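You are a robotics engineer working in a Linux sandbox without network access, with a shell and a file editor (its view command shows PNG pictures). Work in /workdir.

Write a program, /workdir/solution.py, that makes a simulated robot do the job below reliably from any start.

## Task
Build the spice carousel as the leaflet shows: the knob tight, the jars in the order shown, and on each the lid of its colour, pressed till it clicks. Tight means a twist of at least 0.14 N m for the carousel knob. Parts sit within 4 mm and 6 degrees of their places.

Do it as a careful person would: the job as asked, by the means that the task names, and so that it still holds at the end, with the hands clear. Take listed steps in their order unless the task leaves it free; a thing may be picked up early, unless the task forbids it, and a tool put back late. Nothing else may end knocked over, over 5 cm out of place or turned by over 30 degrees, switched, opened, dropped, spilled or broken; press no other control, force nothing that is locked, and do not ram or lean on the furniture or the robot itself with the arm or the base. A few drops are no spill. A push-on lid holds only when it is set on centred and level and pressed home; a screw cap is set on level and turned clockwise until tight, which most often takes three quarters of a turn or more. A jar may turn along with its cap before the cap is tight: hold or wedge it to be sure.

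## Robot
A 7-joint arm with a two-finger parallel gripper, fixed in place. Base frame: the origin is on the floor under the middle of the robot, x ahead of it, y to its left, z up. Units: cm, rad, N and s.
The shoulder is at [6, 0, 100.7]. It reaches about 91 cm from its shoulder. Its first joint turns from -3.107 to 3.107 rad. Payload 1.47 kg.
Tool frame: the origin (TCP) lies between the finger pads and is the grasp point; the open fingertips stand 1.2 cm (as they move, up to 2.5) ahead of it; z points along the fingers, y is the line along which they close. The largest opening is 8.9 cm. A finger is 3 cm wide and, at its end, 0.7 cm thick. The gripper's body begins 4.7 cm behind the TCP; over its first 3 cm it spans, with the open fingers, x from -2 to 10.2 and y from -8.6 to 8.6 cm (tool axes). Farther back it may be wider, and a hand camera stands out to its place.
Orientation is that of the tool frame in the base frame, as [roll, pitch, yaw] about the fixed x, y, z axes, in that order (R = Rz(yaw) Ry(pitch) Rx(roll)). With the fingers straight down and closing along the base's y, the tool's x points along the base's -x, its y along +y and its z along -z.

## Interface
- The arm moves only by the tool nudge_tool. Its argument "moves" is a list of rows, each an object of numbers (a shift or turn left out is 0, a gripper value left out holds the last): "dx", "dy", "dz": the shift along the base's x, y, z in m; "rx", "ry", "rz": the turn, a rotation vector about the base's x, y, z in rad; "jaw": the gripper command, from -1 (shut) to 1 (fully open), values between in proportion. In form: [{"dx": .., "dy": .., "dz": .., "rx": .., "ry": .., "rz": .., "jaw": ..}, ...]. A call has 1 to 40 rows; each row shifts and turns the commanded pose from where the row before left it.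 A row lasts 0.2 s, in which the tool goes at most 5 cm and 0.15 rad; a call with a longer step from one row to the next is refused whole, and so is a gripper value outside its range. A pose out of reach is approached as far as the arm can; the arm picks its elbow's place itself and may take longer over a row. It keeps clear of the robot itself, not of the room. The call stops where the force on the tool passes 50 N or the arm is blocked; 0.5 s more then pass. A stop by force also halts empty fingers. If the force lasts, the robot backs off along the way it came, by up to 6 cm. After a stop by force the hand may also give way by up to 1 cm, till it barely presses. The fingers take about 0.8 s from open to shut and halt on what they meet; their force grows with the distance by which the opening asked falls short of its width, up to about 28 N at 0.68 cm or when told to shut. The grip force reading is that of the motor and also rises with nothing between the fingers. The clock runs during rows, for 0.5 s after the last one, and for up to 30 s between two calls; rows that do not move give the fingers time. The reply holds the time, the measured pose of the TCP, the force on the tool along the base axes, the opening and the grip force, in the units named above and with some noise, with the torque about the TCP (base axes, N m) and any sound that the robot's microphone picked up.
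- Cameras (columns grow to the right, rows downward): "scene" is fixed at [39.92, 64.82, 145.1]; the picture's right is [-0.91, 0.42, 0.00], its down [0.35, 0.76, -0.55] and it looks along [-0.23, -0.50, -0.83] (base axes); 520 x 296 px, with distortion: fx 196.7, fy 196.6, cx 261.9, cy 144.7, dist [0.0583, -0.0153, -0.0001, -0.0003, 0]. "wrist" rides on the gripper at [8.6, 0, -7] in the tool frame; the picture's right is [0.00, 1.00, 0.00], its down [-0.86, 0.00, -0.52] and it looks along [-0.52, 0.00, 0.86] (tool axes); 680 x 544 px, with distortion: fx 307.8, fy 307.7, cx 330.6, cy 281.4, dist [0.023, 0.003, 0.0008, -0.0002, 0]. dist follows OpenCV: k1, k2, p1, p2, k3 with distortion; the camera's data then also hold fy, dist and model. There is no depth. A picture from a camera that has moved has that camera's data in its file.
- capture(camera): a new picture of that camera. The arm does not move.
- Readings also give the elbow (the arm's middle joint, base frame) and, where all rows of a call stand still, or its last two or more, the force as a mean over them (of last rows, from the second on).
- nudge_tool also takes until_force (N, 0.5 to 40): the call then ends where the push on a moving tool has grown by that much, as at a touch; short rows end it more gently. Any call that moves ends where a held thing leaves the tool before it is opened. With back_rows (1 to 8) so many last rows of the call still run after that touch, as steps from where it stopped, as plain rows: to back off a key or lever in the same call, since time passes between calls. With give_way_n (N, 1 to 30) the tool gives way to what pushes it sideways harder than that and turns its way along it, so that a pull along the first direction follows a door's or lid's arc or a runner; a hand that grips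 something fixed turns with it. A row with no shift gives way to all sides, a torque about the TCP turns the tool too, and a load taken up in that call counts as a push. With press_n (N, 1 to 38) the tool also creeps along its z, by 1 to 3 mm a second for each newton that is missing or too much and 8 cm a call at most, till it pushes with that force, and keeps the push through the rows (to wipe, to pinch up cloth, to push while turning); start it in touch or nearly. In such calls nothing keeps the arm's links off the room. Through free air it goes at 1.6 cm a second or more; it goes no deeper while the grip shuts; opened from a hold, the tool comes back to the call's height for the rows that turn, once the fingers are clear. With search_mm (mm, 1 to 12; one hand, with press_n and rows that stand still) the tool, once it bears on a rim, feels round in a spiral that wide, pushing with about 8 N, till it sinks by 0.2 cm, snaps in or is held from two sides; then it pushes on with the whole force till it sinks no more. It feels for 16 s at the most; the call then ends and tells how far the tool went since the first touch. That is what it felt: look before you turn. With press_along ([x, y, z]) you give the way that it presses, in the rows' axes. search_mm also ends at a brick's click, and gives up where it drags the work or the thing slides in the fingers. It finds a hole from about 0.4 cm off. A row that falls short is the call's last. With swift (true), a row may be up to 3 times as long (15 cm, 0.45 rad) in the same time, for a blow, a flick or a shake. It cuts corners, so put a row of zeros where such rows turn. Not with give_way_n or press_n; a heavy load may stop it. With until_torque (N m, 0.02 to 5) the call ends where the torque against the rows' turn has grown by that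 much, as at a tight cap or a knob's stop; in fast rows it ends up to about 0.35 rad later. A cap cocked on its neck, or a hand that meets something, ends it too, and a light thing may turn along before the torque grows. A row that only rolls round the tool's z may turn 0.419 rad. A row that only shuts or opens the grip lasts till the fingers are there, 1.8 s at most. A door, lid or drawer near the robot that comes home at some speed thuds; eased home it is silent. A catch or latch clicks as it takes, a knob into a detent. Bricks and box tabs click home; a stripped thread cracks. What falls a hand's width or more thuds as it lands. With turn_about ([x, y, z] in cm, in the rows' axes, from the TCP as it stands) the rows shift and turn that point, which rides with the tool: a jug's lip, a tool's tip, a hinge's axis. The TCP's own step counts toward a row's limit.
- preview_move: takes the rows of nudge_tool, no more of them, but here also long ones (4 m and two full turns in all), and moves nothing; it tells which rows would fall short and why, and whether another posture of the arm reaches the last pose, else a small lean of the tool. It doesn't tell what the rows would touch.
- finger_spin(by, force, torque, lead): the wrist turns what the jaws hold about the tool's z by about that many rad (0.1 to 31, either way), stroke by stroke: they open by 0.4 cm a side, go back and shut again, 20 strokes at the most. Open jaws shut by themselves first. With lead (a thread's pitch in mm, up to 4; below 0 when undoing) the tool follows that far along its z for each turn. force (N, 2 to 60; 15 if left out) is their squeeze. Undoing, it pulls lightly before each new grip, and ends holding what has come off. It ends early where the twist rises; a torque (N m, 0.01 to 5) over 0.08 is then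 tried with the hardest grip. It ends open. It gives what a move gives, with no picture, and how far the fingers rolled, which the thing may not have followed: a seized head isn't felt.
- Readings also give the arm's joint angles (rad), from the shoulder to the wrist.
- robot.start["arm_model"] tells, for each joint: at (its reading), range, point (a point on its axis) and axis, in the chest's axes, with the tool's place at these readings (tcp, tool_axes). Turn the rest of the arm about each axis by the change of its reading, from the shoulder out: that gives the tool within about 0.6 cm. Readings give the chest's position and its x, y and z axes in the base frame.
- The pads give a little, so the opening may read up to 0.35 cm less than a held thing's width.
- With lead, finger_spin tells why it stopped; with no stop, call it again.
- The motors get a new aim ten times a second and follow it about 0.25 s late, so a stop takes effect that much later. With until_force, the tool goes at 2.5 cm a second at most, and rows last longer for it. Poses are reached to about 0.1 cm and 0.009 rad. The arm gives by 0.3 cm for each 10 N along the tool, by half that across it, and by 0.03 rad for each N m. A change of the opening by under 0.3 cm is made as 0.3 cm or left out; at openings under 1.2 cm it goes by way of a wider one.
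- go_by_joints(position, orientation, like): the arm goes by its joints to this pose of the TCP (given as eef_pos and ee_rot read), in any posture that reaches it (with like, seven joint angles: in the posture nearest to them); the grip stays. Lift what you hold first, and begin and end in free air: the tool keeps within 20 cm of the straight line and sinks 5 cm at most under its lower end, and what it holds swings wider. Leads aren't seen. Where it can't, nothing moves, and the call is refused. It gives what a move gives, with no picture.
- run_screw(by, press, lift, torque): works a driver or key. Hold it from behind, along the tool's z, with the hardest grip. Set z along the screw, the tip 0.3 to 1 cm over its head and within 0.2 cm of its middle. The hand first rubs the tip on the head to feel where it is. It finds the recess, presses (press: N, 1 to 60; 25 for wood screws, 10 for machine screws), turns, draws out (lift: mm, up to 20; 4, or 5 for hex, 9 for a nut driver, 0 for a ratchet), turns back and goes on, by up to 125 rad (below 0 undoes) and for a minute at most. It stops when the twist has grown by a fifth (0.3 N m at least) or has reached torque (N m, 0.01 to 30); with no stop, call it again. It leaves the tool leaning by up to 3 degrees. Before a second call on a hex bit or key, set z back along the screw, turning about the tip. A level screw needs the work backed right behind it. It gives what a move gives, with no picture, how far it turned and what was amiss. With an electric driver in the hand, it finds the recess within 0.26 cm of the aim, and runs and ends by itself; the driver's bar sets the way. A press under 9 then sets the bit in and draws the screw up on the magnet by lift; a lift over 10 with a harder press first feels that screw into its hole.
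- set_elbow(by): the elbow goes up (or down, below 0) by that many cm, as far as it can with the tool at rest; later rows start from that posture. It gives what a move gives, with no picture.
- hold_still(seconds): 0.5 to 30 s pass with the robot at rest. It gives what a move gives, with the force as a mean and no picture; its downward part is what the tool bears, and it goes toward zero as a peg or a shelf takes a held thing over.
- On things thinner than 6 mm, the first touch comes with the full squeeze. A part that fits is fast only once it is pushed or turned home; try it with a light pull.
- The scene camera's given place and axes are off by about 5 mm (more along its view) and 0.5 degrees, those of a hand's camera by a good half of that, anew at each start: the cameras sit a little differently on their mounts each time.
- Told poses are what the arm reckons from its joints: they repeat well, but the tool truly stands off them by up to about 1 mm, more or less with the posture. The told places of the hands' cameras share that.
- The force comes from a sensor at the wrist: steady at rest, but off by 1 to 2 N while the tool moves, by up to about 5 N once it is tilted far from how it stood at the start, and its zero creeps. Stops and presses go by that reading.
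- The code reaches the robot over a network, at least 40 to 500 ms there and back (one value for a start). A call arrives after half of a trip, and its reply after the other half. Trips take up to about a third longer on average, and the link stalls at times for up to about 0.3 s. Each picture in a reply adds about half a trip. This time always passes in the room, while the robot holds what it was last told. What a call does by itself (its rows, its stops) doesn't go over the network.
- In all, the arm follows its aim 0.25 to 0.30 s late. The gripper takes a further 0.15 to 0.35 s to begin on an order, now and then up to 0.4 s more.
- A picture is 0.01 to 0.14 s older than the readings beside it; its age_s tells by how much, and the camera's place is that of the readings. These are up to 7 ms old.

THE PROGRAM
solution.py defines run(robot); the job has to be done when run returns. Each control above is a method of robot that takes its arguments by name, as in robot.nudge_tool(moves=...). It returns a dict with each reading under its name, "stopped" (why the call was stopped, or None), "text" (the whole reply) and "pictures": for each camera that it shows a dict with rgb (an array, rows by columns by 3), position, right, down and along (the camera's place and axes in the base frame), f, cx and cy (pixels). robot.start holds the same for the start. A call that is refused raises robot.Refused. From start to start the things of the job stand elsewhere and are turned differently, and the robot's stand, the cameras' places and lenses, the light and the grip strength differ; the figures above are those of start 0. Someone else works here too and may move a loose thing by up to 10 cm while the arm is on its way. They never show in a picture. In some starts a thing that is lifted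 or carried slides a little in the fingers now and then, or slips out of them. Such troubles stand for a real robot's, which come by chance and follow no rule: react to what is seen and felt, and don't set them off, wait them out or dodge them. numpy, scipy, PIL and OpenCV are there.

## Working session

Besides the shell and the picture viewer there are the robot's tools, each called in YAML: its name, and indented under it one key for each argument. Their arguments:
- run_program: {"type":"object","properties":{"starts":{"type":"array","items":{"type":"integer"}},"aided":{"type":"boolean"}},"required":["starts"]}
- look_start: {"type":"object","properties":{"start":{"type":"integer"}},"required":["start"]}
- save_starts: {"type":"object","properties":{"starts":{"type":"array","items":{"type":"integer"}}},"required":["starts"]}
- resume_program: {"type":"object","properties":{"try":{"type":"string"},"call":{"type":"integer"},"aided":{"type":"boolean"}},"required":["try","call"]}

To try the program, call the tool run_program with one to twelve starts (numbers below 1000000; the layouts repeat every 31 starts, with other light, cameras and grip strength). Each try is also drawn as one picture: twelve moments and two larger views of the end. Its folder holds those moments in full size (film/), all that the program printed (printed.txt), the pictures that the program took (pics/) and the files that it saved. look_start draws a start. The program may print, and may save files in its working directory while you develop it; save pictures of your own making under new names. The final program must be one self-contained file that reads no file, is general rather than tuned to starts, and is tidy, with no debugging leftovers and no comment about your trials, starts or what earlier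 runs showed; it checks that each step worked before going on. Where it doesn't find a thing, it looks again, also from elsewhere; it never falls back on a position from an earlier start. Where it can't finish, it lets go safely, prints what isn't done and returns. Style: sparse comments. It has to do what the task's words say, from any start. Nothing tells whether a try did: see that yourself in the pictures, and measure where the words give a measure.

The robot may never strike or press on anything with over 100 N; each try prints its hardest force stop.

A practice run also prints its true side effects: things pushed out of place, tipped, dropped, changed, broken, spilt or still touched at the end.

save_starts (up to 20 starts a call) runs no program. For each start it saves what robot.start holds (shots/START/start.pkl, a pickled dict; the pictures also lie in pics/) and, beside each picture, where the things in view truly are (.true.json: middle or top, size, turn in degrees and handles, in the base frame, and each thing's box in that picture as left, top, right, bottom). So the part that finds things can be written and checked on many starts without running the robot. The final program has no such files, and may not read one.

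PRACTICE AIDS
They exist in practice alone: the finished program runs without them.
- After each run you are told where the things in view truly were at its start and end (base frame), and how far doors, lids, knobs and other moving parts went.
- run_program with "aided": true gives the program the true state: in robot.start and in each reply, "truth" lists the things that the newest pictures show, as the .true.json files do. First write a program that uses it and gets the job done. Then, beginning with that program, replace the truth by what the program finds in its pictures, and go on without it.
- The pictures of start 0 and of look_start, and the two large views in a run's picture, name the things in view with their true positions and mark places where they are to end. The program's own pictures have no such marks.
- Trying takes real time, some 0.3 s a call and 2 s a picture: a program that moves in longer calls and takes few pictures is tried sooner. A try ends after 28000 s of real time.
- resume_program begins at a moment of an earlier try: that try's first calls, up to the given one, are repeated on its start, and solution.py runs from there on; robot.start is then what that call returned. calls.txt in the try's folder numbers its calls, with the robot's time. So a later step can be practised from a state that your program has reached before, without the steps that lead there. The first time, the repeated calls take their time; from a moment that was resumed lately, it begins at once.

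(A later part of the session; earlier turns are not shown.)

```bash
            views = [views[0], self.look(), View(self.robot.capture(camera='scene')['pictures']['scene'])] + views[1:]
            middle, sure = find_discs(views)
            if sure[1] > 0.35:
                break
        views = []
        for turns in SURVEYS:
            views += self.overlook(middle, turns)
            self.table = Table(views, middle)
            large = find_standing(views, self.table, [(kind, None) for kind in ('base', 'turntable', 'ring')], [])
            if len(large) == 3:
                self.mount, large = calibrate(views, large)
                self.table = Table(views, middle)
                self.order = read_order(views, self.table)
            if self.order:
                self.take_stock(views)
                self.mount, parts = calibrate(views, self.parts())
                for part in parts:
                    (self.built if part.kind == 'base' else self.loose)[part.name] = part
                log('mount', self.mount, self.order, self.table.left - self.table.right, self.table.back - self.table.front)  #DEV
                return
        raise Trouble('the large parts or the leaflet were not found')

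    def wanted(self):
        names = [(kind, None) for kind in ('turntable', 'ring', 'sleeve', 'knob')]
        return names + [(kind, colour) for kind in ('jar', 'lid') for colour in self.order]

    def take_stock(self, views):
        """Finds the carousel and all parts that are still loose."""
        if len(self.built) > 1:
            self.find_carousel(views, 11)
        else:
            self.built = {part.name: part for part in find_standing(views, self.table, [('base', None)], [])}
            if not self.built:
                raise Trouble('the base was not found')
        wanted = [name for name in self.wanted() if Part(name[0], UP, colour=name[1]).name not in self.built]
        found = find_standing(views, self.table, wanted, list(self.built.values()))
        self.loose = {part.name: part for part in found}
        logstock(self, wanted)  #DEV

    def survey(self, name=None):
        """Looks over the table, from more sides if the named part does not show."""
        views = []
        for turns in SURVEYS:
            views += self.overlook(self.table.origin, turns)
            self.arm.straighten()
            self.take_stock(views)
            if name is None or name in self.loose:
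                return

    def carousel_at(self, x):
        """The built parts after a shift and a turn of the whole; further numbers shift single jars in their holes."""
        centre, spin, parts = self.built['base'].foot, turn(UP, x[2]), []
        for part in self.built.values():
            foot = centre + [x[0], x[1], 0] + spin @ (part.foot - centre)
            if part.colour and len(x) > 3:
                foot[:2] += x[3:].reshape(-1, 2)[COLOURS.index(part.colour)]
            parts.append(part.at(foot, spin @ part.axes))
        return parts

    def find_carousel(self, views, half=0.6, extra=()):
        """Measures the carousel anew, within this distance of where it was."""
        guide = self.built.get('ring') or self.built.get('turntable') or self.built['base']
        others = [*self.loose.values(), *extra] if half < 2 else []
        start = guide
        if half > 2:
            plane = plane_grid(guide.foot, half, 0.16)
            plane = plane_grid(guide.foot, half + 10, 0.16)
            scores = circle_map(views, plane, TOPS[guide.kind]) * (apart(plane, guide.foot) < half)
            start = guide.at(peaks(scores, plane, 1, 1)[0])
        stack = [part.at(part.foot + start.foot - guide.foot) for part in self.built.values()]
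        found = find_near(views, start, others + stack, min(half, 0.6))[0]
        spin = (found.axes @ guide.axes.T)[:2, 0]
        x = np.r_[(found.foot - guide.foot)[:2], np.arctan2(spin[1], spin[0]), np.zeros(12)]
        before, self.built = self.built, {part.name: part for part in self.carousel_at(x)}
        if 'ring' in self.built:
            for name, part in self.built.items():
                if part.colour:
                    self.built[name] = part.at(self.seat(part))
        x = fit(views, self.carousel_at, [0.3, 0.3, 0.05] + [0.05] * 12, others)
        self.built = {part.name: part for part in self.carousel_at(x)}
        score, count = match(views, self.built[guide.name], others + list(self.built.values()))
        log('carousel', self.built['base'].foot[:2], 'moved', (self.built['base'].foot - before['base'].foot)[:2], x[2] + np.arctan2(spin[1], spin[0]), 'score', score, count)  #DEV
        if score < 0.2 or count < 25:
            self.built = before
            raise Trouble('the carousel is not where it was')

    def seat(self, part):
        """Where this part's foot belongs."""
        spot = self.built['base'].foot
        if part.kind == 'jar' or part.kind == 'lid' and f'{part.colour} jar' not in self.built:
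            spot = self.built['ring'].holes()[(self.first_hole - self.order.index(part.colour)) % 6]
        elif part.kind == 'lid':
            spot = self.built[f'{part.colour} jar'].foot
        return np.r_[spot[:2], TABLE + SEATS[part.kind]]

    def confirm(self, view, name):
        """Measures a loose part anew from close by."""
        part, score, count = find_near([view], self.loose[name], self.parts())
        off = off_colour(colour_of([view], part, self.table, self.parts()), part.kind, part.colour)
        log('confirm', name, (part.foot - self.loose[name].foot)[:2], score, count, 'colour', off)  #DEV
        if score < 0.22 or count < 12 or off > 0.5:
            raise Trouble(f'the {name} is not where it was')
        self.loose[name] = part
        return part

    def neighbours_stayed(self, view, part):
        for other in self.loose.values():
            if other.name != part.name and apart(other.foot, part.foot) < other.radius + 18:
                if len(view.edges(other, self.parts())[0]) > 0.6 * len(other.outline(view.eye)[0]):
                    score = find_near([view], other, self.parts(), 0.4)[1]
                    if score < 0.3: log('neighbour', other.name, score)  #DEV
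                    if score < 0.17:
                        return False
        return True

    def in_hand(self):
        """The held part as it stands in the room."""
        part = self.held
        return part.at(self.arm.position + self.arm.axes @ part.foot, self.arm.axes @ part.axes)

    def measure_held(self, view):
        """Finds how the held part sits between the fingers."""
        arm, part = self.arm, self.held
        pivot = np.array([0, 0, fingertip(arm.width) - 0.7])

        def shifted(x):
            pitch = turn((0, 1, 0), x[..., 2])
            return pivot + x[..., [0, 3, 1]] + pitch @ (part.foot - pivot), pitch @ part.axes

        def build(x):
            foot, axes = shifted(x)
            return [part.at(arm.position + arm.axes @ foot, arm.axes @ axes @ turn(UP, x[4]))]

        options = [np.zeros(5)]
        trials = grid(steps(1.2, 0.1), steps(1.2, 0.1), steps(0.3, 0.05), [0], [0])
        feet, axes = shifted(trials)
        options.append(trials[best_pose([view], self.in_hand(), arm.position + feet @ arm.axes.T, arm.axes @ axes)])
        spread = [0.3, 0.3, 0.05, 0.1, 0.1 if part.kind == 'ring' else 1e-4]
        options = [fit([view], build, spread, reaches=(7, 4, 2.5, 1.5), start=x) for x in options]
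        scores = [match([view], build(x)[0])[0] for x in options]
        x = options[int(scores[1] > 1.15 * scores[0] + 0.02)]
        log('held', part.name, x, scores, options[1][:3])  #DEV
        foot, axes = shifted(x)
        self.held = part.at(foot, axes @ turn(UP, x[4]))

    # Moving

    def cruise(self, position):
        """This position at the height at which fingers and load pass over everything."""
        load = fingertip(self.arm.width) + 0.8 if self.held is None else norm(self.held.foot) + 0.3
        top = max([part.foot[2] + part.height for part in self.built.values()], default=TABLE + POST_TOP)
        return np.r_[position[:2], top + 1.5 + load]

    def roomy(self, position):
        """The nearest position at which the hand can turn freely."""
        if self.table is None:
            return position
        ahead, aside, height = self.table.local(position)
        ahead, aside = min(ahead, self.table.back - 5), min(aside, self.table.left - 16)
        return self.table.origin + self.table.axes @ [ahead, aside, height]

    def travel(self, goal, heading, tilt, opening=None):
        arm = self.arm
        start = arm.aim[0]
        leave = np.r_[start[:2], max(start[2], self.cruise(start)[2])]
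        arrive = np.r_[goal[:2], max(goal[2], self.cruise(goal)[2])]
        stops = [(leave, arm.heading, arm.tilt)] if leave[2] > start[2] + 0.3 else []
        for point, way, lean in ((leave, arm.heading, arm.tilt), (arrive, heading, tilt)):
            inner = self.roomy(point)
            if apart(inner, point) > 1:
                spare = roll(inner, way, lean)
                stops.append((inner, way + spare - np.clip(spare, -MAX_ROLL, MAX_ROLL), lean))
        stops.append((arrive, heading, tilt))
        if arrive[2] > goal[2] + 0.01:
            stops.append((goal, heading, tilt))
        if not arm.follow(stops, opening):
            raise Trouble(f'the arm was stopped on its way: {arm.stopped}')

    def rise(self):
        position = self.cruise(self.arm.aim[0])
        if position[2] > self.arm.aim[0][2]:
            self.arm.move(position)

    def holding(self):
        return self.held is not None and abs(self.arm.width - grip_width(self.held.kind)) < 0.75

    def check_hold(self):
        if not self.holding():
            name, self.held = self.held.name, None
            raise Trouble(f'the {name} left the fingers')

    def hand_at(self, foot, heading):
        """Position and tilt of the tool that stand the held part upright with its foot here."""
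        upward = self.held.axes[:, 2]
        tilt = np.arctan2(-upward[0], -upward[2])
        return foot - attitude(heading, tilt) @ self.held.foot, tilt

    # Planning

    def place_costs(self, part, foot, tilts):
        """Costs of the poses that set this part down here, in the carousel or on the table."""
        if foot[2] < TABLE + 0.5:
            return pose_costs(part.kind, foot, 3, grip_width(part.kind) + 1.6, tilts, self.table, self.parts(part.name))
        own = f'{part.colour} jar'
        lift = TABLE + ENTRIES[part.kind] + 1 - foot[2]
        return pose_costs(part.kind, foot, lift, grip_width(part.kind) + RELEASE, tilts, self.table, self.parts(part.name, own))

    def plan(self, part, foot, jitter=0.0):
        """Tilt, heading at the pick and heading at the place for carrying this part there, or None."""
        seated = foot[2] > TABLE + 0.5
        tilts = np.zeros(1) if part.kind == 'knob' and seated else TILTS
        pick, place = self.place_costs(part, part.foot, tilts), self.place_costs(part, foot, tilts)
        turning = HEADINGS[None, :] - HEADINGS[:, None]
        costs = pick[:, :, None] + place[:, None, :] + 0.02 * np.abs(wrap(turning))
        costs += 1.5 * (tilts[:, None, None] - GRIPS[part.kind][2]) ** 2 + jitter * self.random.random(costs.shape)
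        if part.kind == 'ring' and seated:
            spin = np.arctan2(part.axes[1, 0], part.axes[0, 0])
            costs += 0.1 * np.cos(6 * (spin + turning - azimuth(foot)))
        tilt, first, second = np.unravel_index(costs.argmin(), costs.shape)
        log('plan', part.name, costs.min(), 'tilt', tilts[tilt], wrap(HEADINGS[first] - azimuth(part.foot)), wrap(HEADINGS[second] - azimuth(foot)), pick[tilt, first], place[tilt, second])  #DEV
        return (tilts[tilt], HEADINGS[first], HEADINGS[second]) if costs.min() < np.inf else None

    def free_spots(self, part, avoid=()):
        """Places on the table with room all round, the handiest first."""
        spots = self.table.origin + grid(steps(40, 1.5), steps(40, 1.5), [0]) @ self.table.axes.T
        room = np.minimum(self.table.room(spots) + 1, self.table.left - self.table.local(spots)[:, 1] - 5)
        for other in [*self.parts(part.name), *avoid]:
            room = np.minimum(room, apart(spots, other.foot) - (9.1 if other.kind == 'base' else other.radius))
        distance = apart(spots, SHOULDER)
        merit = np.minimum(room - part.radius, 6) - 0.5 * np.maximum(np.abs(distance - 50) - 15, 0)
        merit -= 0.02 * apart(spots, part.foot) + 100 * (room < part.radius + 1)
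        return [spots[index] for index in np.argsort(-merit)[:60:6] if merit[index] > -50]

    # Handling

    def pick(self, name, tilt, heading):
        arm, part = self.arm, self.loose[name]
        offset = attitude(heading, tilt) @ held_foot(part.kind, tilt)
        above = (part.height - GRIPS[part.kind][1] + 2) * UP
        self.travel(self.cruise(part.foot - offset), heading, tilt, grip_width(part.kind) + 1.6)
        view = self.look()
        part = self.confirm(view, name)
        if name not in self.rechecked and not self.neighbours_stayed(view, part):
            self.rechecked.add(name)
            raise Trouble(f'something near the {name} has moved')
        if not arm.move(part.foot - offset + above, until_force=7):
            raise Trouble(f'something is in the way above the {name}')
        part = self.confirm(self.look(), name)
        arm.resync()
        if not arm.move(part.foot - offset, until_force=6):
            raise Trouble(f'the fingers met something beside the {name}')
        arm.set_opening(0)
        log('grip', name, arm.width, arm.position - (part.foot - offset))  #DEV
        if abs(arm.width - grip_width(part.kind)) > 0.45:
            arm.set_opening(grip_width(part.kind) + 1.6)
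            raise Trouble(f'the {name} is not between the fingers')
        foot = (part.foot - arm.position) @ arm.axes * [1, 0, 1]
        self.held = part.at(foot, arm.axes.T @ part.axes)
        del self.loose[name]
        away = np.clip(self.table.left - self.table.local(part.foot)[1] - part.radius - 1, -1, 0) * self.table.axes[:, 1]
        arm.move(arm.aim[0] + 1.5 * UP + away)
        self.check_hold()

    def let_go(self, spare):
        part, self.held = self.in_hand(), None
        self.arm.set_opening(grip_width(part.kind) + spare)
        return part

    def set_down(self, spot, heading):
        """Stands the held part on the table."""
        arm = self.arm
        position, tilt = self.hand_at(spot, heading)
        self.travel(self.cruise(position), heading, tilt)
        self.check_hold()
        self.measure_held(self.look())
        position, tilt = self.hand_at(spot, heading)
        arm.follow([(position + 9 * UP, heading, tilt)])
        arm.move(position - 0.6 * UP, until_force=3)
        self.check_hold()
        if self.in_hand().foot[2] > TABLE + 0.8:
            raise Trouble('the place for setting down is taken')
        part = self.let_go(1.6)
        self.loose[part.name] = part.at(np.r_[part.foot[:2], TABLE], turn(UP, np.arctan2(*part.axes[1::-1, 0])))
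        self.rise()

    def move_aside(self, name, avoid=()):
        part = self.loose[name]
        for spot in self.free_spots(part, avoid):
            plan = self.plan(part, spot)
            if plan:
                self.pick(name, *plan[:2])
                return self.set_down(spot, plan[2])
        raise Trouble(f'there is no way to grip the {name}')

    def put_held_away(self):
        part = self.in_hand()
        tilt = self.hand_at(part.foot, 0.0)[1]
        for spot in self.free_spots(part):
            costs = self.place_costs(part, spot, [tilt])[0]
            if costs.min() < np.inf:
                return self.set_down(spot, HEADINGS[costs.argmin()])
        raise Trouble(f'there is no room to set the {part.name} down')

    def bring_base_near(self):
        """Slides the base toward the robot if the hand could not stand upright over its post."""
        arm, base = self.arm, self.built['base']
        excess = apart(base.foot, SHOULDER) - MAX_BASE_DISTANCE
        if excess > 0:
            goals = base.foot + np.vstack([length * flat(azimuth(base.foot) + np.pi + steps(1.2, 0.1))
                                           for length in np.arange(0.5, excess + 3, 0.25)])
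            goals = goals[apart(goals, SHOULDER) < MAX_BASE_DISTANCE - 0.5]
            crowding = sum(apart(goals, part.foot) < part.radius + (7.5 if part.radius > 5 else 9.6) for part in self.loose.values())
            goal = goals[(crowding + 0.2 * apart(goals, base.foot)).argmin()]
        else:
            goal = base.foot
        for part in list(self.loose.values()):
            if part.radius < 5 and apart(part.foot, goal) < part.radius + (9.6 if excess > 0 else 9.0):
                self.move_aside(part.name, [base.at(goal)])
        if excess <= 0:
            return
        tilts = TILTS[TILTS < -0.45]
        rod = base.foot + 1.8 * UP
        costs = pose_costs('turntable', rod, 14, 3, tilts, self.table, self.parts())
        costs += pose_costs('turntable', goal + 1.8 * UP, 14, 3, tilts, self.table, [*self.loose.values(), base.at(goal)])
        row, column = np.unravel_index(costs.argmin(), costs.shape)
        if costs.min() == np.inf:
            raise Trouble('there is no way to grip the post')
        offset = attitude(HEADINGS[column], tilts[row]) @ held_foot('turntable', tilts[row]) - 1.8 * UP
        self.travel(self.cruise(base.foot - offset), HEADINGS[column], tilts[row], 4)
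        self.find_carousel([self.look()])
        base = self.built['base']
        if not arm.move(base.foot - offset, until_force=6):
            raise Trouble('the fingers met something beside the post')
        arm.set_opening(0)
        arm.move(goal - offset, until_force=25)
        arm.set_opening(4)
        self.built['base'] = base.at(np.r_[(arm.position + offset)[:2], TABLE])
        self.rise()
        self.find_carousel([self.look()], 3)
        if apart(self.built['base'].foot, SHOULDER) > MAX_BASE_DISTANCE:
            raise Trouble('the base did not come near enough')

    def choose_holes(self):
        """Chooses the hole for the first jar so that all jars and lids are handiest to put in."""
        small = [part for part in self.loose.values() if part.colour]
        picks = {part.name: self.place_costs(part, part.foot, TILTS).min(1) for part in small}
        holes = self.built['ring'].holes() * [1, 1, 0] + TABLE * UP
        places = {kind: [self.place_costs(Part(kind, hole), hole + SEATS[kind] * UP, TILTS).min(1) for hole in holes]
                  for kind in ('jar', 'lid')}

        def effort(first):
            return sum(min((picks[part.name] + places[part.kind][(first - self.order.index(part.colour)) % 6]
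                            + 1.5 * TILTS ** 2).min(), 3) for part in small)
        log('holes', np.array([effort(k) for k in range(6)]))  #DEV
        self.first_hole = min(range(6), key=effort)

    def hover(self, heading):
        """Carries the held part over its seat and measures both."""
        position, tilt = self.hand_at(self.seat(self.held), heading)
        self.travel(self.cruise(position), heading, tilt)
        self.check_hold()
        view = self.look()
        self.measure_held(view)
        if self.held.radius < 5:
            self.find_carousel([view], extra=[self.in_hand()])

    def lower(self, heading):
        """Lowers the held part onto its seat, feeling for the way in if it catches on a rim."""
        arm, kind = self.arm, self.held.kind
        seat = self.seat(self.held)
        position, tilt = self.hand_at(seat, heading)
        entry = position + (TABLE + ENTRIES[kind] - seat[2]) * UP
        depth = TABLE + RESTS.get(kind, SEATS[kind])
        over = np.r_[position[:2], max(arm.aim[0][2], entry[2] + 2)]
        arm.follow([(over, heading, tilt), (entry + 1.6 * UP, heading, tilt)])
        self.check_hold()
        arm.resync()
        stops = [(entry + 0.8 * UP, heading, tilt), (position + (depth - seat[2] - 0.4) * UP, heading, tilt)]
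        arm.follow(stops, until_force=4)
        for _ in range(4):
            self.check_hold()
            log('lowered', self.held.name, self.in_hand().foot - [*seat[:2], depth], arm.reply['ft_force'])  #DEV
            if self.in_hand().foot[2] < depth + 0.3:
                return
            arm.press(7, search_mm=4)
        raise Trouble(f'the {self.held.name} does not go down to its seat')

    def screw_on(self, heading):
        """Turns the knob down the stud until it is tight."""
        arm, rolled = self.arm, 0.0
        post = self.seat(self.held)
        grip = held_foot('knob', 0.0)[2]
        self.built['knob'], self.held = self.held.at(post, np.eye(3)), None
        while rolled < 90:
            arm.spin(by=12, force=15, torque=KNOB_TORQUE, lead=1.25)
            turned = float(arm.reply.get('fingers rolled', 0))
            rolled += turned
            log('spin', turned, arm.stopped, arm.position - post)  #DEV
            if arm.stopped and 'twist' in arm.stopped and rolled > 25:
                return
            left = max(RESTS['knob'] - SEATS['knob'] - 0.025 * rolled, 0)
            arm.follow([(post + (grip + left) * UP, arm.heading, 0.0)])
        raise Trouble('the knob does not get tight')

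    def snap_on(self):
        arm = self.arm
        for force in (26, 34):
            arm.press(force, rows=4)
            log('pressed', force, arm.heard, self.in_hand().foot - self.seat(self.held), arm.reply.get('mean force'))  #DEV
            if 'snap' in arm.heard or 'click' in arm.heard:
                return
        raise Trouble(f'the {self.held.name} did not click')

    def check_built(self, name):
        view = self.look()
        self.find_carousel([view])
        part = self.built[name]
        score, count = match([view], part, self.parts())
        off = off_colour(colour_of([view], part, self.table, self.parts()), part.kind, part.colour)
        log('built', name, score, count, 'colour', off)  #DEV
        logtruth(self, name)  #DEV

    def fit_part(self, name, attempt):
        arm = self.arm
        if name not in self.loose:
            raise Trouble(f'the {name} was not found')
        plan = self.plan(self.loose[name], self.seat(self.loose[name]), 0.15 * attempt)
        if plan is None:
            self.move_aside(name)
            plan = self.plan(self.loose[name], self.seat(self.loose[name]))
            if plan is None:
                raise Trouble(f'there is no way to put the {name} in its place')
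        tilt, first, second = plan
        self.pick(name, tilt, first)
        self.hover(second)
        arm.heard = ''
        self.lower(second)
        kind, seat = self.held.kind, self.seat(self.held)
        if kind == 'knob':
            self.screw_on(second)
        else:
            if kind == 'lid':
                self.snap_on()
            part = self.let_go(RELEASE)
            self.built[name] = part.at(seat, turn(UP, np.arctan2(*part.axes[1::-1, 0])))
        self.rise()
        self.check_built(name)

    def recover(self, name):
        if self.holding():
            self.rise()
            self.put_held_away()
        self.held = None
        self.rise()
        self.survey(name)

    def persist(self, name, step):
        for attempt in range(5):
            try:
                if attempt:
                    self.recover(name)
                return step(attempt)
            except Trouble as trouble:
                log('TROUBLE', name, trouble)  #DEV
                last = trouble
        raise last

    def build(self):
        self.rechecked = set()
        self.get_bearings()
        self.persist(None, lambda attempt: self.bring_base_near())
        for kind, colour in self.wanted():
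            name = Part(kind, UP, colour=colour).name
            if kind == 'jar' and colour == self.order[0]:
                self.choose_holes()
            self.persist(name, lambda attempt: self.fit_part(name, attempt))
            self.done.add(name)
            if abs(self.arm.reply['joint angles'][2]) > 0.9:
                self.travel(self.built['base'].foot * [0.7, 0.7, 0] + (TABLE + 38) * UP, azimuth(self.table.origin) + np.pi, 0.0)
                self.arm.straighten()


def run(robot):
    job = Job(robot)
    try:
        job.build()
    except Trouble as trouble:
        print('Not done:', trouble)
    logend(job)  #DEV
E
cat > src/z_dev.py <<'E'


import pickle, time  #DEV
np.set_printoptions(precision=2, suppress=True, linewidth=200)  #DEV
LOG = open('log.txt', 'w'); STATE = dict(n=0, t=0, views=[], truth={}, t0=time.time(), short=[])  #DEV
def fmt(a):  #DEV
    if isinstance(a, (float, np.floating)): return f'{a:.2f}'  #DEV
    if isinstance(a, list) and a and isinstance(a[0], (float, np.floating)): return str(np.array(a))  #DEV
    return str(a)  #DEV
def log(*a):  #DEV
    line = f"{STATE['n']} " + ' '.join(fmt(x) for x in a); LOG.write(line + '\n'); LOG.flush()  #DEV
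    if a[0] == 'TROUBLE': STATE['short'].append(line)  #DEV
def logreply(arm):  #DEV
    r = arm.reply  #DEV
    if 'text' in r and hasattr(arm, 'aim'): STATE['n'] += 1  #DEV
    for t in r.get('truth') or []: STATE['truth'][t['name']] = t  #DEV
    skip = ('text', 'truth', 'pictures', 'chest axes', 'chest position', 'elbow', 't', 'eef_pos', 'ee_rot', 'ft_force', 'ft_torque', 'width', 'grip_force', 'joint angles', 'mean force', "joints allow a turn about the tool's z of", 'arm_model')  #DEV
    extra = {k[:30]: str(v)[:70] for k, v in r.items() if v is not None and k not in skip}  #DEV
    e = arm.position - arm.aim[0] if hasattr(arm, 'aim') else 0  #DEV
    log('  .', r['t'], arm.position, 'e', e, 'F', r['ft_force'], 'w', r['width'], 'q', np.array(r['joint angles'])[[0, 2, 3, 6]], extra or '')  #DEV
def logview(job, picture):  #DEV
    STATE['n'] += 1  #DEV
    STATE['views'].append(dict(n=STATE['n'], mount=job.mount, hand=(job.arm.position, job.arm.axes, job.arm.width), cam={k: v for k, v in picture.items() if k != 'rgb'},  #DEV
        parts=[(p.kind, p.foot, p.axes, p.colour) for p in job.parts() + ([job.in_hand()] if job.held else [])], held=job.held and (job.held.kind, job.held.foot, job.held.axes, job.held.colour), built=list(job.built), table=job.table and vars(job.table)))  #DEV
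    pickle.dump(STATE['views'], open('views.pkl', 'wb'))  #DEV
def logstock(job, wanted):  #DEV
    log('stock', len(job.loose), 'of', len(wanted), ' '.join(f'{n}{p.foot[:2].round(1)}' for n, p in job.loose.items()))  #DEV
def logtruth(job, name):  #DEV
    pass  #DEV
def logend(job):  #DEV
    print('done', len(job.done), 'real', round(time.time() - STATE['t0']), 'cpu', round(time.process_time()), *STATE['short'][:8], sep='; ')  #DEV
E
python - <<'E'
s=open('/workdir/src/a_model.py').read()
s=s.replace("POST_TOP = 14.7\n","""POST_TOP = 14.7
# Height of the foot at which a part first meets its seat's rim, and at which it rests before being fastened.
ENTRIES = {'turntable': 14.7, 'ring': 14.7, 'sleeve': 14.7, 'knob': 14.7, 'jar': 6.4, 'lid': 9.6}
RESTS = {'knob': 14.6, 'lid': 8.5}
# Radius at the grip, least height of the fingertips over the foot, and handiest tilt.
GRIPS = {
    'turntable': (1.4, 1.15, -0.55), 'ring': (1.3, 0.9, -0.45), 'sleeve': (1.2, 2.0, 0.0),
    'knob': (1.8, 1.4, 0.0), 'jar': (1.7, 5.85, 0.0), 'lid': (2.1, 0.3, 0.0),
}
RELEASE = 0.7
KNOB_TORQUE = 0.2
""")
s=s.replace("OPEN = 8.89\n","""OPEN = 8.89
MAX_STRETCH, MAX_ROLL, MAX_BASE_DISTANCE = 64.3, 2.7, 68.6
HEADINGS = np.arange(48) * np.pi / 24
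TILTS = np.arange(-14, 11) * 0.05
# Views of the table: the camera's heading from straight outward, the hand's tilt and its height.
SURVEYS = (
    ((-0.5, 0.0, 45), (-1.57, -0.15, 38), (np.pi, -0.25, 42), (1.57, -0.15, 38)),
    ((0.6, 0.0, 40), (2.4, -0.1, 32), (-2.4, -0.1, 32), (-0.9, 0.05, 34)),
)
""")
open('/workdir/src/a_model.py','w').write(s)
s=open('/workdir/src/e_job.py').read()
s=s.replace("            plane = plane_grid(guide.foot, half, 0.16)\n","")
open('/workdir/src/e_job.py','w').write(s)
E
cat > mk.sh <<'E'
#!/bin/bash
cd /workdir
if [ "$1" = final ]; then cat src/[a-e]_*.py | grep -v '#DEV' > solution.py; else cat src/[a-e]_*.py src/z_dev.py > solution.py; fi
python -m py_compile solution.py && wc -l solution.py
E
chmod +x mk.sh; ./mk.sh
```

```text
1372 solution.py
```

```bash
cd /workdir; wc -l src/*; grep -c '^def \|^class ' solution.py; grep '^def \|^class ' solution.py | sort | uniq -d
```

```text
  201 src/a_model.py
  194 src/b_see.py
  224 src/c_find.py
  188 src/d_arm.py
  534 src/e_job.py
   31 src/z_dev.py
 1372 total
56
```

run_program:
  starts: [0]

```text
start 0: the program ran to its end; ended at 676 s after 253 calls; force stops 0; side effects: none; picture: runs/015_start0/film.png
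truly, at the start (base frame, cm): carousel base middle [46.9, 48.5, 81.3], turned 135.0 degrees; bamboo turntable middle [28.3, 67.9, 76.0], turned 24.0 degrees; bamboo jar ring middle [61.9, 35.7, 75.5], turned 36.0 degrees; steel sleeve middle [38.0, 40.0, 76.3], turned -135.0 degrees; red spice jar middle [28.1, 40.8, 77.5], turned -70.0 degrees; yellow spice jar middle [22.1, 36.8, 77.5], turned -59.0 degrees; green spice jar middle [7.1, 58.4, 77.5], turned 14.0 degrees; orange spice jar middle [24.4, 47.8, 77.5], turned 75.0 degrees; blue spice jar middle [12.7, 47.0, 77.5], turned -118.0 degrees; black spice jar middle [17.0, 53.4, 77.5], turned -32.0 degrees; carousel knob middle [40.5, 22.4, 75.6], turned -33.0 degrees; red jar lid middle [48.8, 24.9, 74.8], turned -13.0 degrees; yellow jar lid middle [55.7, 18.3, 74.8], turned 4.0 degrees; green jar lid middle [35.5, 34.1, 74.8], turned 69.0 degrees; orange jar lid middle [32.8, 24.1, 74.8], turned 0.0 degrees; blue jar lid middle [45.4, 11.5, 74.8], turned -23.0 degrees
truly, at the end (base frame, cm): bamboo turntable middle [47.0, 48.6, 77.8], turned 27.0 degrees; bamboo jar ring middle [47.0, 48.6, 81.3], turned 17.0 degrees; steel sleeve middle [47.0, 48.6, 85.1], turned -133.0 degrees; red spice jar middle [45.7, 42.9, 80.1], turned -71.0 degrees; yellow spice jar middle [51.2, 44.6, 80.1], turned -106.0 degrees; green spice jar middle [52.7, 50.3, 80.1], turned 12.0 degrees; orange spice jar middle [48.4, 54.3, 80.1], turned 77.0 degrees; blue spice jar middle [42.7, 52.7, 80.1], turned -120.0 degrees; black spice jar middle [41.3, 47.0, 80.1], turned -84.0 degrees; carousel knob middle [46.9, 48.5, 89.1], turned -24.0 degrees; red jar lid middle [45.7, 42.9, 83.3], turned -15.0 degrees; yellow jar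 lid middle [51.2, 44.6, 83.3], turned -154.0 degrees; green jar lid middle [52.7, 50.3, 83.3], turned 66.0 degrees; orange jar lid middle [48.4, 54.3, 83.3], turned 2.0 degrees; blue jar lid middle [42.7, 52.7, 83.3], turned -18.0 degrees; black jar lid middle [41.3, 47.0, 83.3], turned 65.0 degrees
done; 16; real; 324; cpu; 42
```

```bash
cd /workdir; grep -v '^[0-9]*   \.' runs/015_start0/log.txt | cut -c1-170 | head -95
```

```text
10 stock 16 of 16 ring[61.9 35.5] turntable[28.4 68. ] orange jar[24.3 47.9] green jar[ 7.  58.6] red jar[28.  40.8] black jar[17.  53.5] yellow jar[22.  36.9] blue jar[1
10 mount [ 0.08  0.08 -0.12  0.    0.    0.  ] ['red', 'black', 'blue', 'orange', 'green', 'yellow'] 75.20 48.20
10 plan turntable 0.51 tilt -0.65 2.94 -2.96 0.00 0.50
12 confirm turntable [-0.09 -0.13] 0.83 171 colour 0.03
14 confirm turntable [ 0.07 -0.02] 0.75 169 colour 0.03
16 grip turntable 2.77 [-0.01 -0.   -0.01]
19 held turntable [ 0.06 -0.06 -0.   -0.    0.  ] [0.71 0.71] [ 0.06 -0.06 -0.  ]
21 lowered turntable [ 0.01 -0.03  0.06] [-0.4 -0.5 -0.4]
24 carousel [46.93 48.49] moved [0.01 0.02] -0.00 score 0.74 158
24 built turntable 0.74 158 colour 0.03
24 plan ring 0.39 tilt -0.70 -2.79 2.93 0.00 0.39
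26 confirm ring [-0.04  0.04] 0.83 364 colour 0.01
28 confirm ring [0.02 0.02] 0.65 335 colour 0.02
30 grip ring 2.41 [0.   0.07 0.03]
33 held ring [ 0.14 -0.03 -0.   -0.02 -0.04] [0.38 0.35] [-0.35 -0.45  0.09]
35 lowered ring [-0.04  0.02  0.09] [-0.2  0.3  0.5]
38 carousel [46.86 48.49] moved [-0.07 -0.  ] -0.05 score 0.72 322
38 built ring 0.72 322 colour 0.01
38 plan sleeve 0.55 tilt -0.25 2.90 2.93 0.03 0.43
40 confirm sleeve [ 0.02 -0.02] 0.56 105 colour 0.02
42 confirm sleeve [-0.02  0.01] 0.56 105 colour 0.05
44 grip sleeve 2.38 [ 0.    0.03 -0.03]
47 held sleeve [-0.08  0.05  0.02 -0.03  0.  ] [0.63 0.63] [-0.08  0.05  0.02]
47 carousel [46.92 48.56] moved [0.05 0.07] -0.00 score 0.72 395
49 lowered sleeve [-0.07 -0.1  -0.07] [0.  0.  0.7]
52 carousel [46.93 48.55] moved [ 0.02 -0.01] 0.00 score 0.69 395
52 built sleeve 0.51 98 colour 0.30
52 plan knob 0.01 tilt 0.00 3.09 2.79 0.00 0.01
54 confirm knob [0.07 0.06] 0.75 51 colour 0.03
56 confirm knob [ 0.01 -0.02] 0.68 64 colour 0.04
58 grip knob 3.56 [-0.02 -0.07 -0.04]
61 held knob [ 0.05 -0.11  0.01 -0.08  0.  ] [0.53 0.53] [ 0.04 -0.11  0.01]
61 carousel [46.96 48.56] moved [0.03 0.01] 0.00 score 0.65 415
63 lowered knob [-0.02 -0.03 -0.23] [0.2 0.2 0.5]
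64 spin 12.01 None [ 0.05 -0.04  4.34]
66 spin 12.01 None [-0.03 -0.08  4.53]
68 spin 12.01 None [-0.03 -0.09  4.14]
70 spin 1.48 the twist at the wrist rose to the torque asked for [ 0.04 -0.12  4.05]
72 carousel [46.96 48.56] moved [-0.01  0.  ] 0.00 score 0.66 416
72 built knob 0.33 61 colour 0.03
72 holes [0.93 1.07 0.85 0.86 0.87 0.83]
72 plan red jar 0.09 tilt -0.15 3.11 -2.92 0.00 0.05
74 confirm red jar [ 0.03 -0.06] 0.55 130 colour 0.30
76 confirm red jar [0.04 0.01] 0.50 125 colour 0.06
78 grip red jar 3.31 [ 0.01 -0.04 -0.03]
81 held red jar [-0.08  0.09  0.01 -0.02  0.  ] [0.59 0.59] [-0.08  0.09  0.01]
81 carousel [46.96 48.53] moved [-0.   -0.03] -0.00 score 0.74 412
83 lowered red jar [ 0.13  0.04 -0.08] [0.2 0.  0.4]
86 carousel [46.95 48.59] moved [-0.    0.06] 0.00 score 0.68 396
86 built red jar 0.58 92 colour 0.30
86 plan black jar 0.14 tilt -0.15 2.43 1.95 0.01 0.08
88 confirm black jar [ 0.08 -0.13] 0.53 130 colour 0.30
90 confirm black jar [0.01 0.02] 0.48 126 colour 0.23
92 grip black jar 3.31 [ 0.04 -0.04  0.04]
95 held black jar [-0.09  0.09  0.01 -0.02  0.  ] [0.55 0.55] [-0.09  0.09  0.  ]
95 carousel [46.93 48.54] moved [-0.02 -0.05] -0.00 score 0.68 401
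97 lowered black jar [-0.03  0.09 -0.08] [0.1 0.  0.5]
100 carousel [46.95 48.55] moved [0.02 0.01] -0.00 score 0.62 389
100 built black jar 0.55 91 colour 0.66
100 plan blue jar 0.10 tilt 0.15 -2.74 -2.27 0.00 0.07
102 confirm blue jar [ 0.11 -0.06] 0.50 127 colour 0.03
104 confirm blue jar [0.   0.01] 0.45 126 colour 0.06
106 grip blue jar 3.31 [-0.02 -0.06  0.03]
109 held blue jar [-0.11  0.01  0.02  0.01  0.  ] [0.57 0.57] [-0.11  0.01  0.02]
109 carousel [46.94 48.63] moved [-0.02  0.08] 0.00 score 0.73 328
111 lowered blue jar [0.05 0.06 0.06] [-0.2  0.   0.3]
114 carousel [46.88 48.52] moved [-0.06 -0.11] 0.00 score 0.64 362
114 built blue jar 0.41 89 colour 0.06
114 plan orange jar 0.10 tilt 0.05 2.85 -3.13 0.00 0.10
116 confirm orange jar [ 0.06 -0.07] 0.56 128 colour 0.01
118 confirm orange jar [ 0.   -0.01] 0.52 126 colour 0.09
120 grip orange jar 3.35 [0.04 0.01 0.06]
123 held orange jar [-0.03  0.03  0.01  0.03 -0.  ] [0.58 0.58] [-0.03  0.03  0.01]
123 carousel [46.96 48.56] moved [0.07 0.04] -0.00 score 0.76 255
125 lowered orange jar [ 0.02 -0.01  0.03] [ 0.1 -0.1  0.2]
128 carousel [46.95 48.57] moved [-0.01  0.01] 0.00 score 0.62 312
128 built orange jar 0.60 90 colour 0.07
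128 plan green jar 0.13 tilt 0.10 1.46 2.19 0.03 0.09
130 confirm green jar [ 0.12 -0.14] 0.55 128 colour 0.07
132 confirm green jar [ 0.04 -0.03] 0.50 126 colour 0.04
134 grip green jar 3.35 [-0.05 -0.04  0.02]
137 held green jar [-0.1   0.    0.01 -0.    0.  ] [0.54 0.54] [-0.1  -0.    0.01]
137 carousel [46.95 48.55] moved [ 0.01 -0.02] 0.00 score 0.62 282
139 lowered green jar [0.02 0.06 0.03] [-0.1  0.1  0.1]
142 carousel [46.92 48.54] moved [-0.03 -0.02] -0.00 score 0.55 309
142 built green jar 0.56 90 colour 0.30
142 plan yellow jar 0.15 tilt 0.10 2.11 1.71 0.01 0.11
144 confirm yellow jar [ 0.14 -0.05] 0.55 127 colour 0.03
146 confirm yellow jar [-0.   -0.02] 0.51 125 colour 0.02
148 grip yellow jar 3.35 [ 0.02 -0.05 -0.  ]
151 held yellow jar [-0.09 -0.06  0.01  0.02  0.  ] [0.58 0.58] [-0.1  -0.06  0.02]
151 carousel [46.94 48.58] moved [0.02 0.04] 0.00 score 0.57 253
153 lowered yellow jar [-0.13  0.    0.09] [0.4 0.2 0.2]
156 carousel [46.91 48.58] moved [-0.03 -0.  ] -0.00 score 0.57 288
156 built yellow jar 0.55 88 colour 0.03
```

View /workdir/runs/015_start0/film.png

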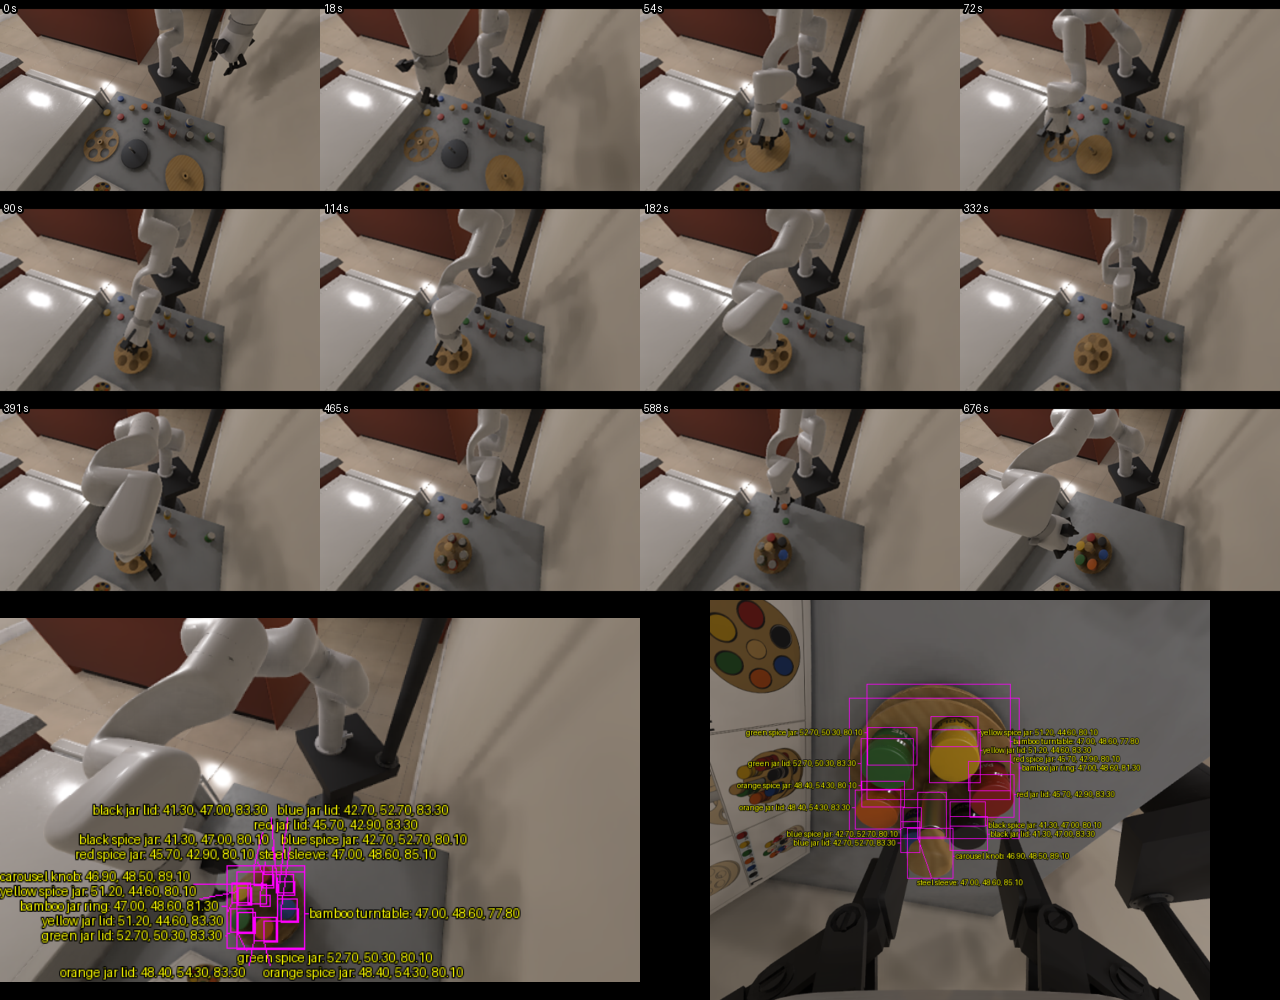

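```bash
cd /workdir; grep -E 'pressed|(held|built|lowered) .* lid' runs/015_start0/log.txt | cut -c1-130 | head -16; grep -E '^(6[2-9]|7[01])   \.' runs/015_start0/log.txt | cut -c1-170; ls runs/015_start0
```

```text
165 held red lid [ 0.11 -0.19 -0.   -0.07 -0.  ] [0.85 0.85] [ 0.11 -0.19 -0.  ]
167 lowered red lid [0.01 0.02 0.28] [-0.1  0.   0.5]
168 pressed 26 snap [ 0.22  0.24 -0.19] [-2.34 -2.55 13.22]
172 built red lid 0.68 57 colour 0.06
181 held black lid [ 0.08 -0.09  0.01  0.01 -0.  ] [0.9 0.9] [ 0.08 -0.09  0.01]
183 lowered black lid [-0.01  0.01  0.2 ] [ 0.  -0.1  1. ]
184 pressed 26 snap [ 0.19  0.12 -0.19] [-2.16 -4.1  14.65]
188 built black lid 0.63 57 colour 0.20
197 held blue lid [ 0.01 -0.12  0.01 -0.01 -0.  ] [0.71 0.71] [ 0.01 -0.12  0.01]
199 lowered blue lid [-0.03 -0.01  0.21] [ 0.3 -0.2  0.7]
200 pressed 26 snap [ 0.01  0.26 -0.24] [-1.83 -3.46 13.59]
204 built blue lid 0.72 57 colour 0.07
213 held orange lid [ 0.06 -0.13  0.   -0.02 -0.  ] [0.8 0.8] [ 0.06 -0.13  0.  ]
215 lowered orange lid [ 0.06 -0.01  0.17] [-0.3  0.2  0.5]
216 pressed 26 snap [ 0.26  0.25 -0.2 ] [-1.78 -2.33 12.86]
220 built orange lid 0.72 57 colour 0.07
62   . 136.60 [46.88 48.45 93.93] e [-0.06 -0.01 -0.04] F [ 0.2  0.3 -0.1] w 3.56 q [ 1.31 -0.69  1.25  0.12] 
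63   . 138.40 [46.92 48.43 92.04] e [-0.02 -0.03  0.17] F [0.2 0.2 0.5] w 3.56 q [ 1.31 -0.68  1.29  0.1 ] {'stopped': 'stopped in row 2: the force on the tool changed by
64   . 182.00 [47.01 48.52 91.84] e [ 0.09  0.09 -0.2 ] F [0.  0.1 0. ] w 5.18 q [ 1.18 -0.45  1.31  2.76] {'fingers rolled': '12.008', 'strokes': '5'}
65   . 183.00 [47.01 48.49 92.14] e [ 0.05 -0.07  0.02] F [-0.1 -0.1 -0.2] w 5.18 q [ 1.18 -0.46  1.31  2.76] 
66   . 235.30 [46.93 48.48 92.03] e [-0.03 -0.08 -0.09] F [0.  0.1 0. ] w 5.29 q [ 1.   -0.18  1.34  2.3 ] {'fingers rolled': '12.008', 'strokes': '5'}
67   . 236.20 [46.92 48.48 91.82] e [-0.04 -0.08 -0.  ] F [0.  0.2 0.2] w 5.29 q [ 0.99 -0.18  1.34  2.3 ] 
68   . 288.40 [46.93 48.47 91.64] e [-0.03 -0.09 -0.18] F [ 0.  -0.1  0.1] w 5.33 q [ 0.9  -0.03  1.36  1.78] {'fingers rolled': '12.008', 'strokes': '5'}
69   . 289.40 [46.97 48.61 91.58] e [0.01 0.05 0.06] F [-0.2 -0.3  0.2] w 5.33 q [ 0.89 -0.03  1.33  1.77] 
70   . 313.80 [47.   48.44 91.55] e [ 0.04 -0.12  0.03] F [0.  0.  0.1] w 5.26 q [0.7  0.23 1.34 0.36] {'stopped': 'the twist at the wrist rose to the torque asked for', 
71   . 315.00 [46.96 48.48 95.25] e [-0.04  0.04  0.03] F [ 0.1 -0.1  0. ] w 5.26 q [0.71 0.23 1.26 0.36] 
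calls.txt
film
film.png
log.txt
pics
printed.txt
solution.py
views.pkl
```

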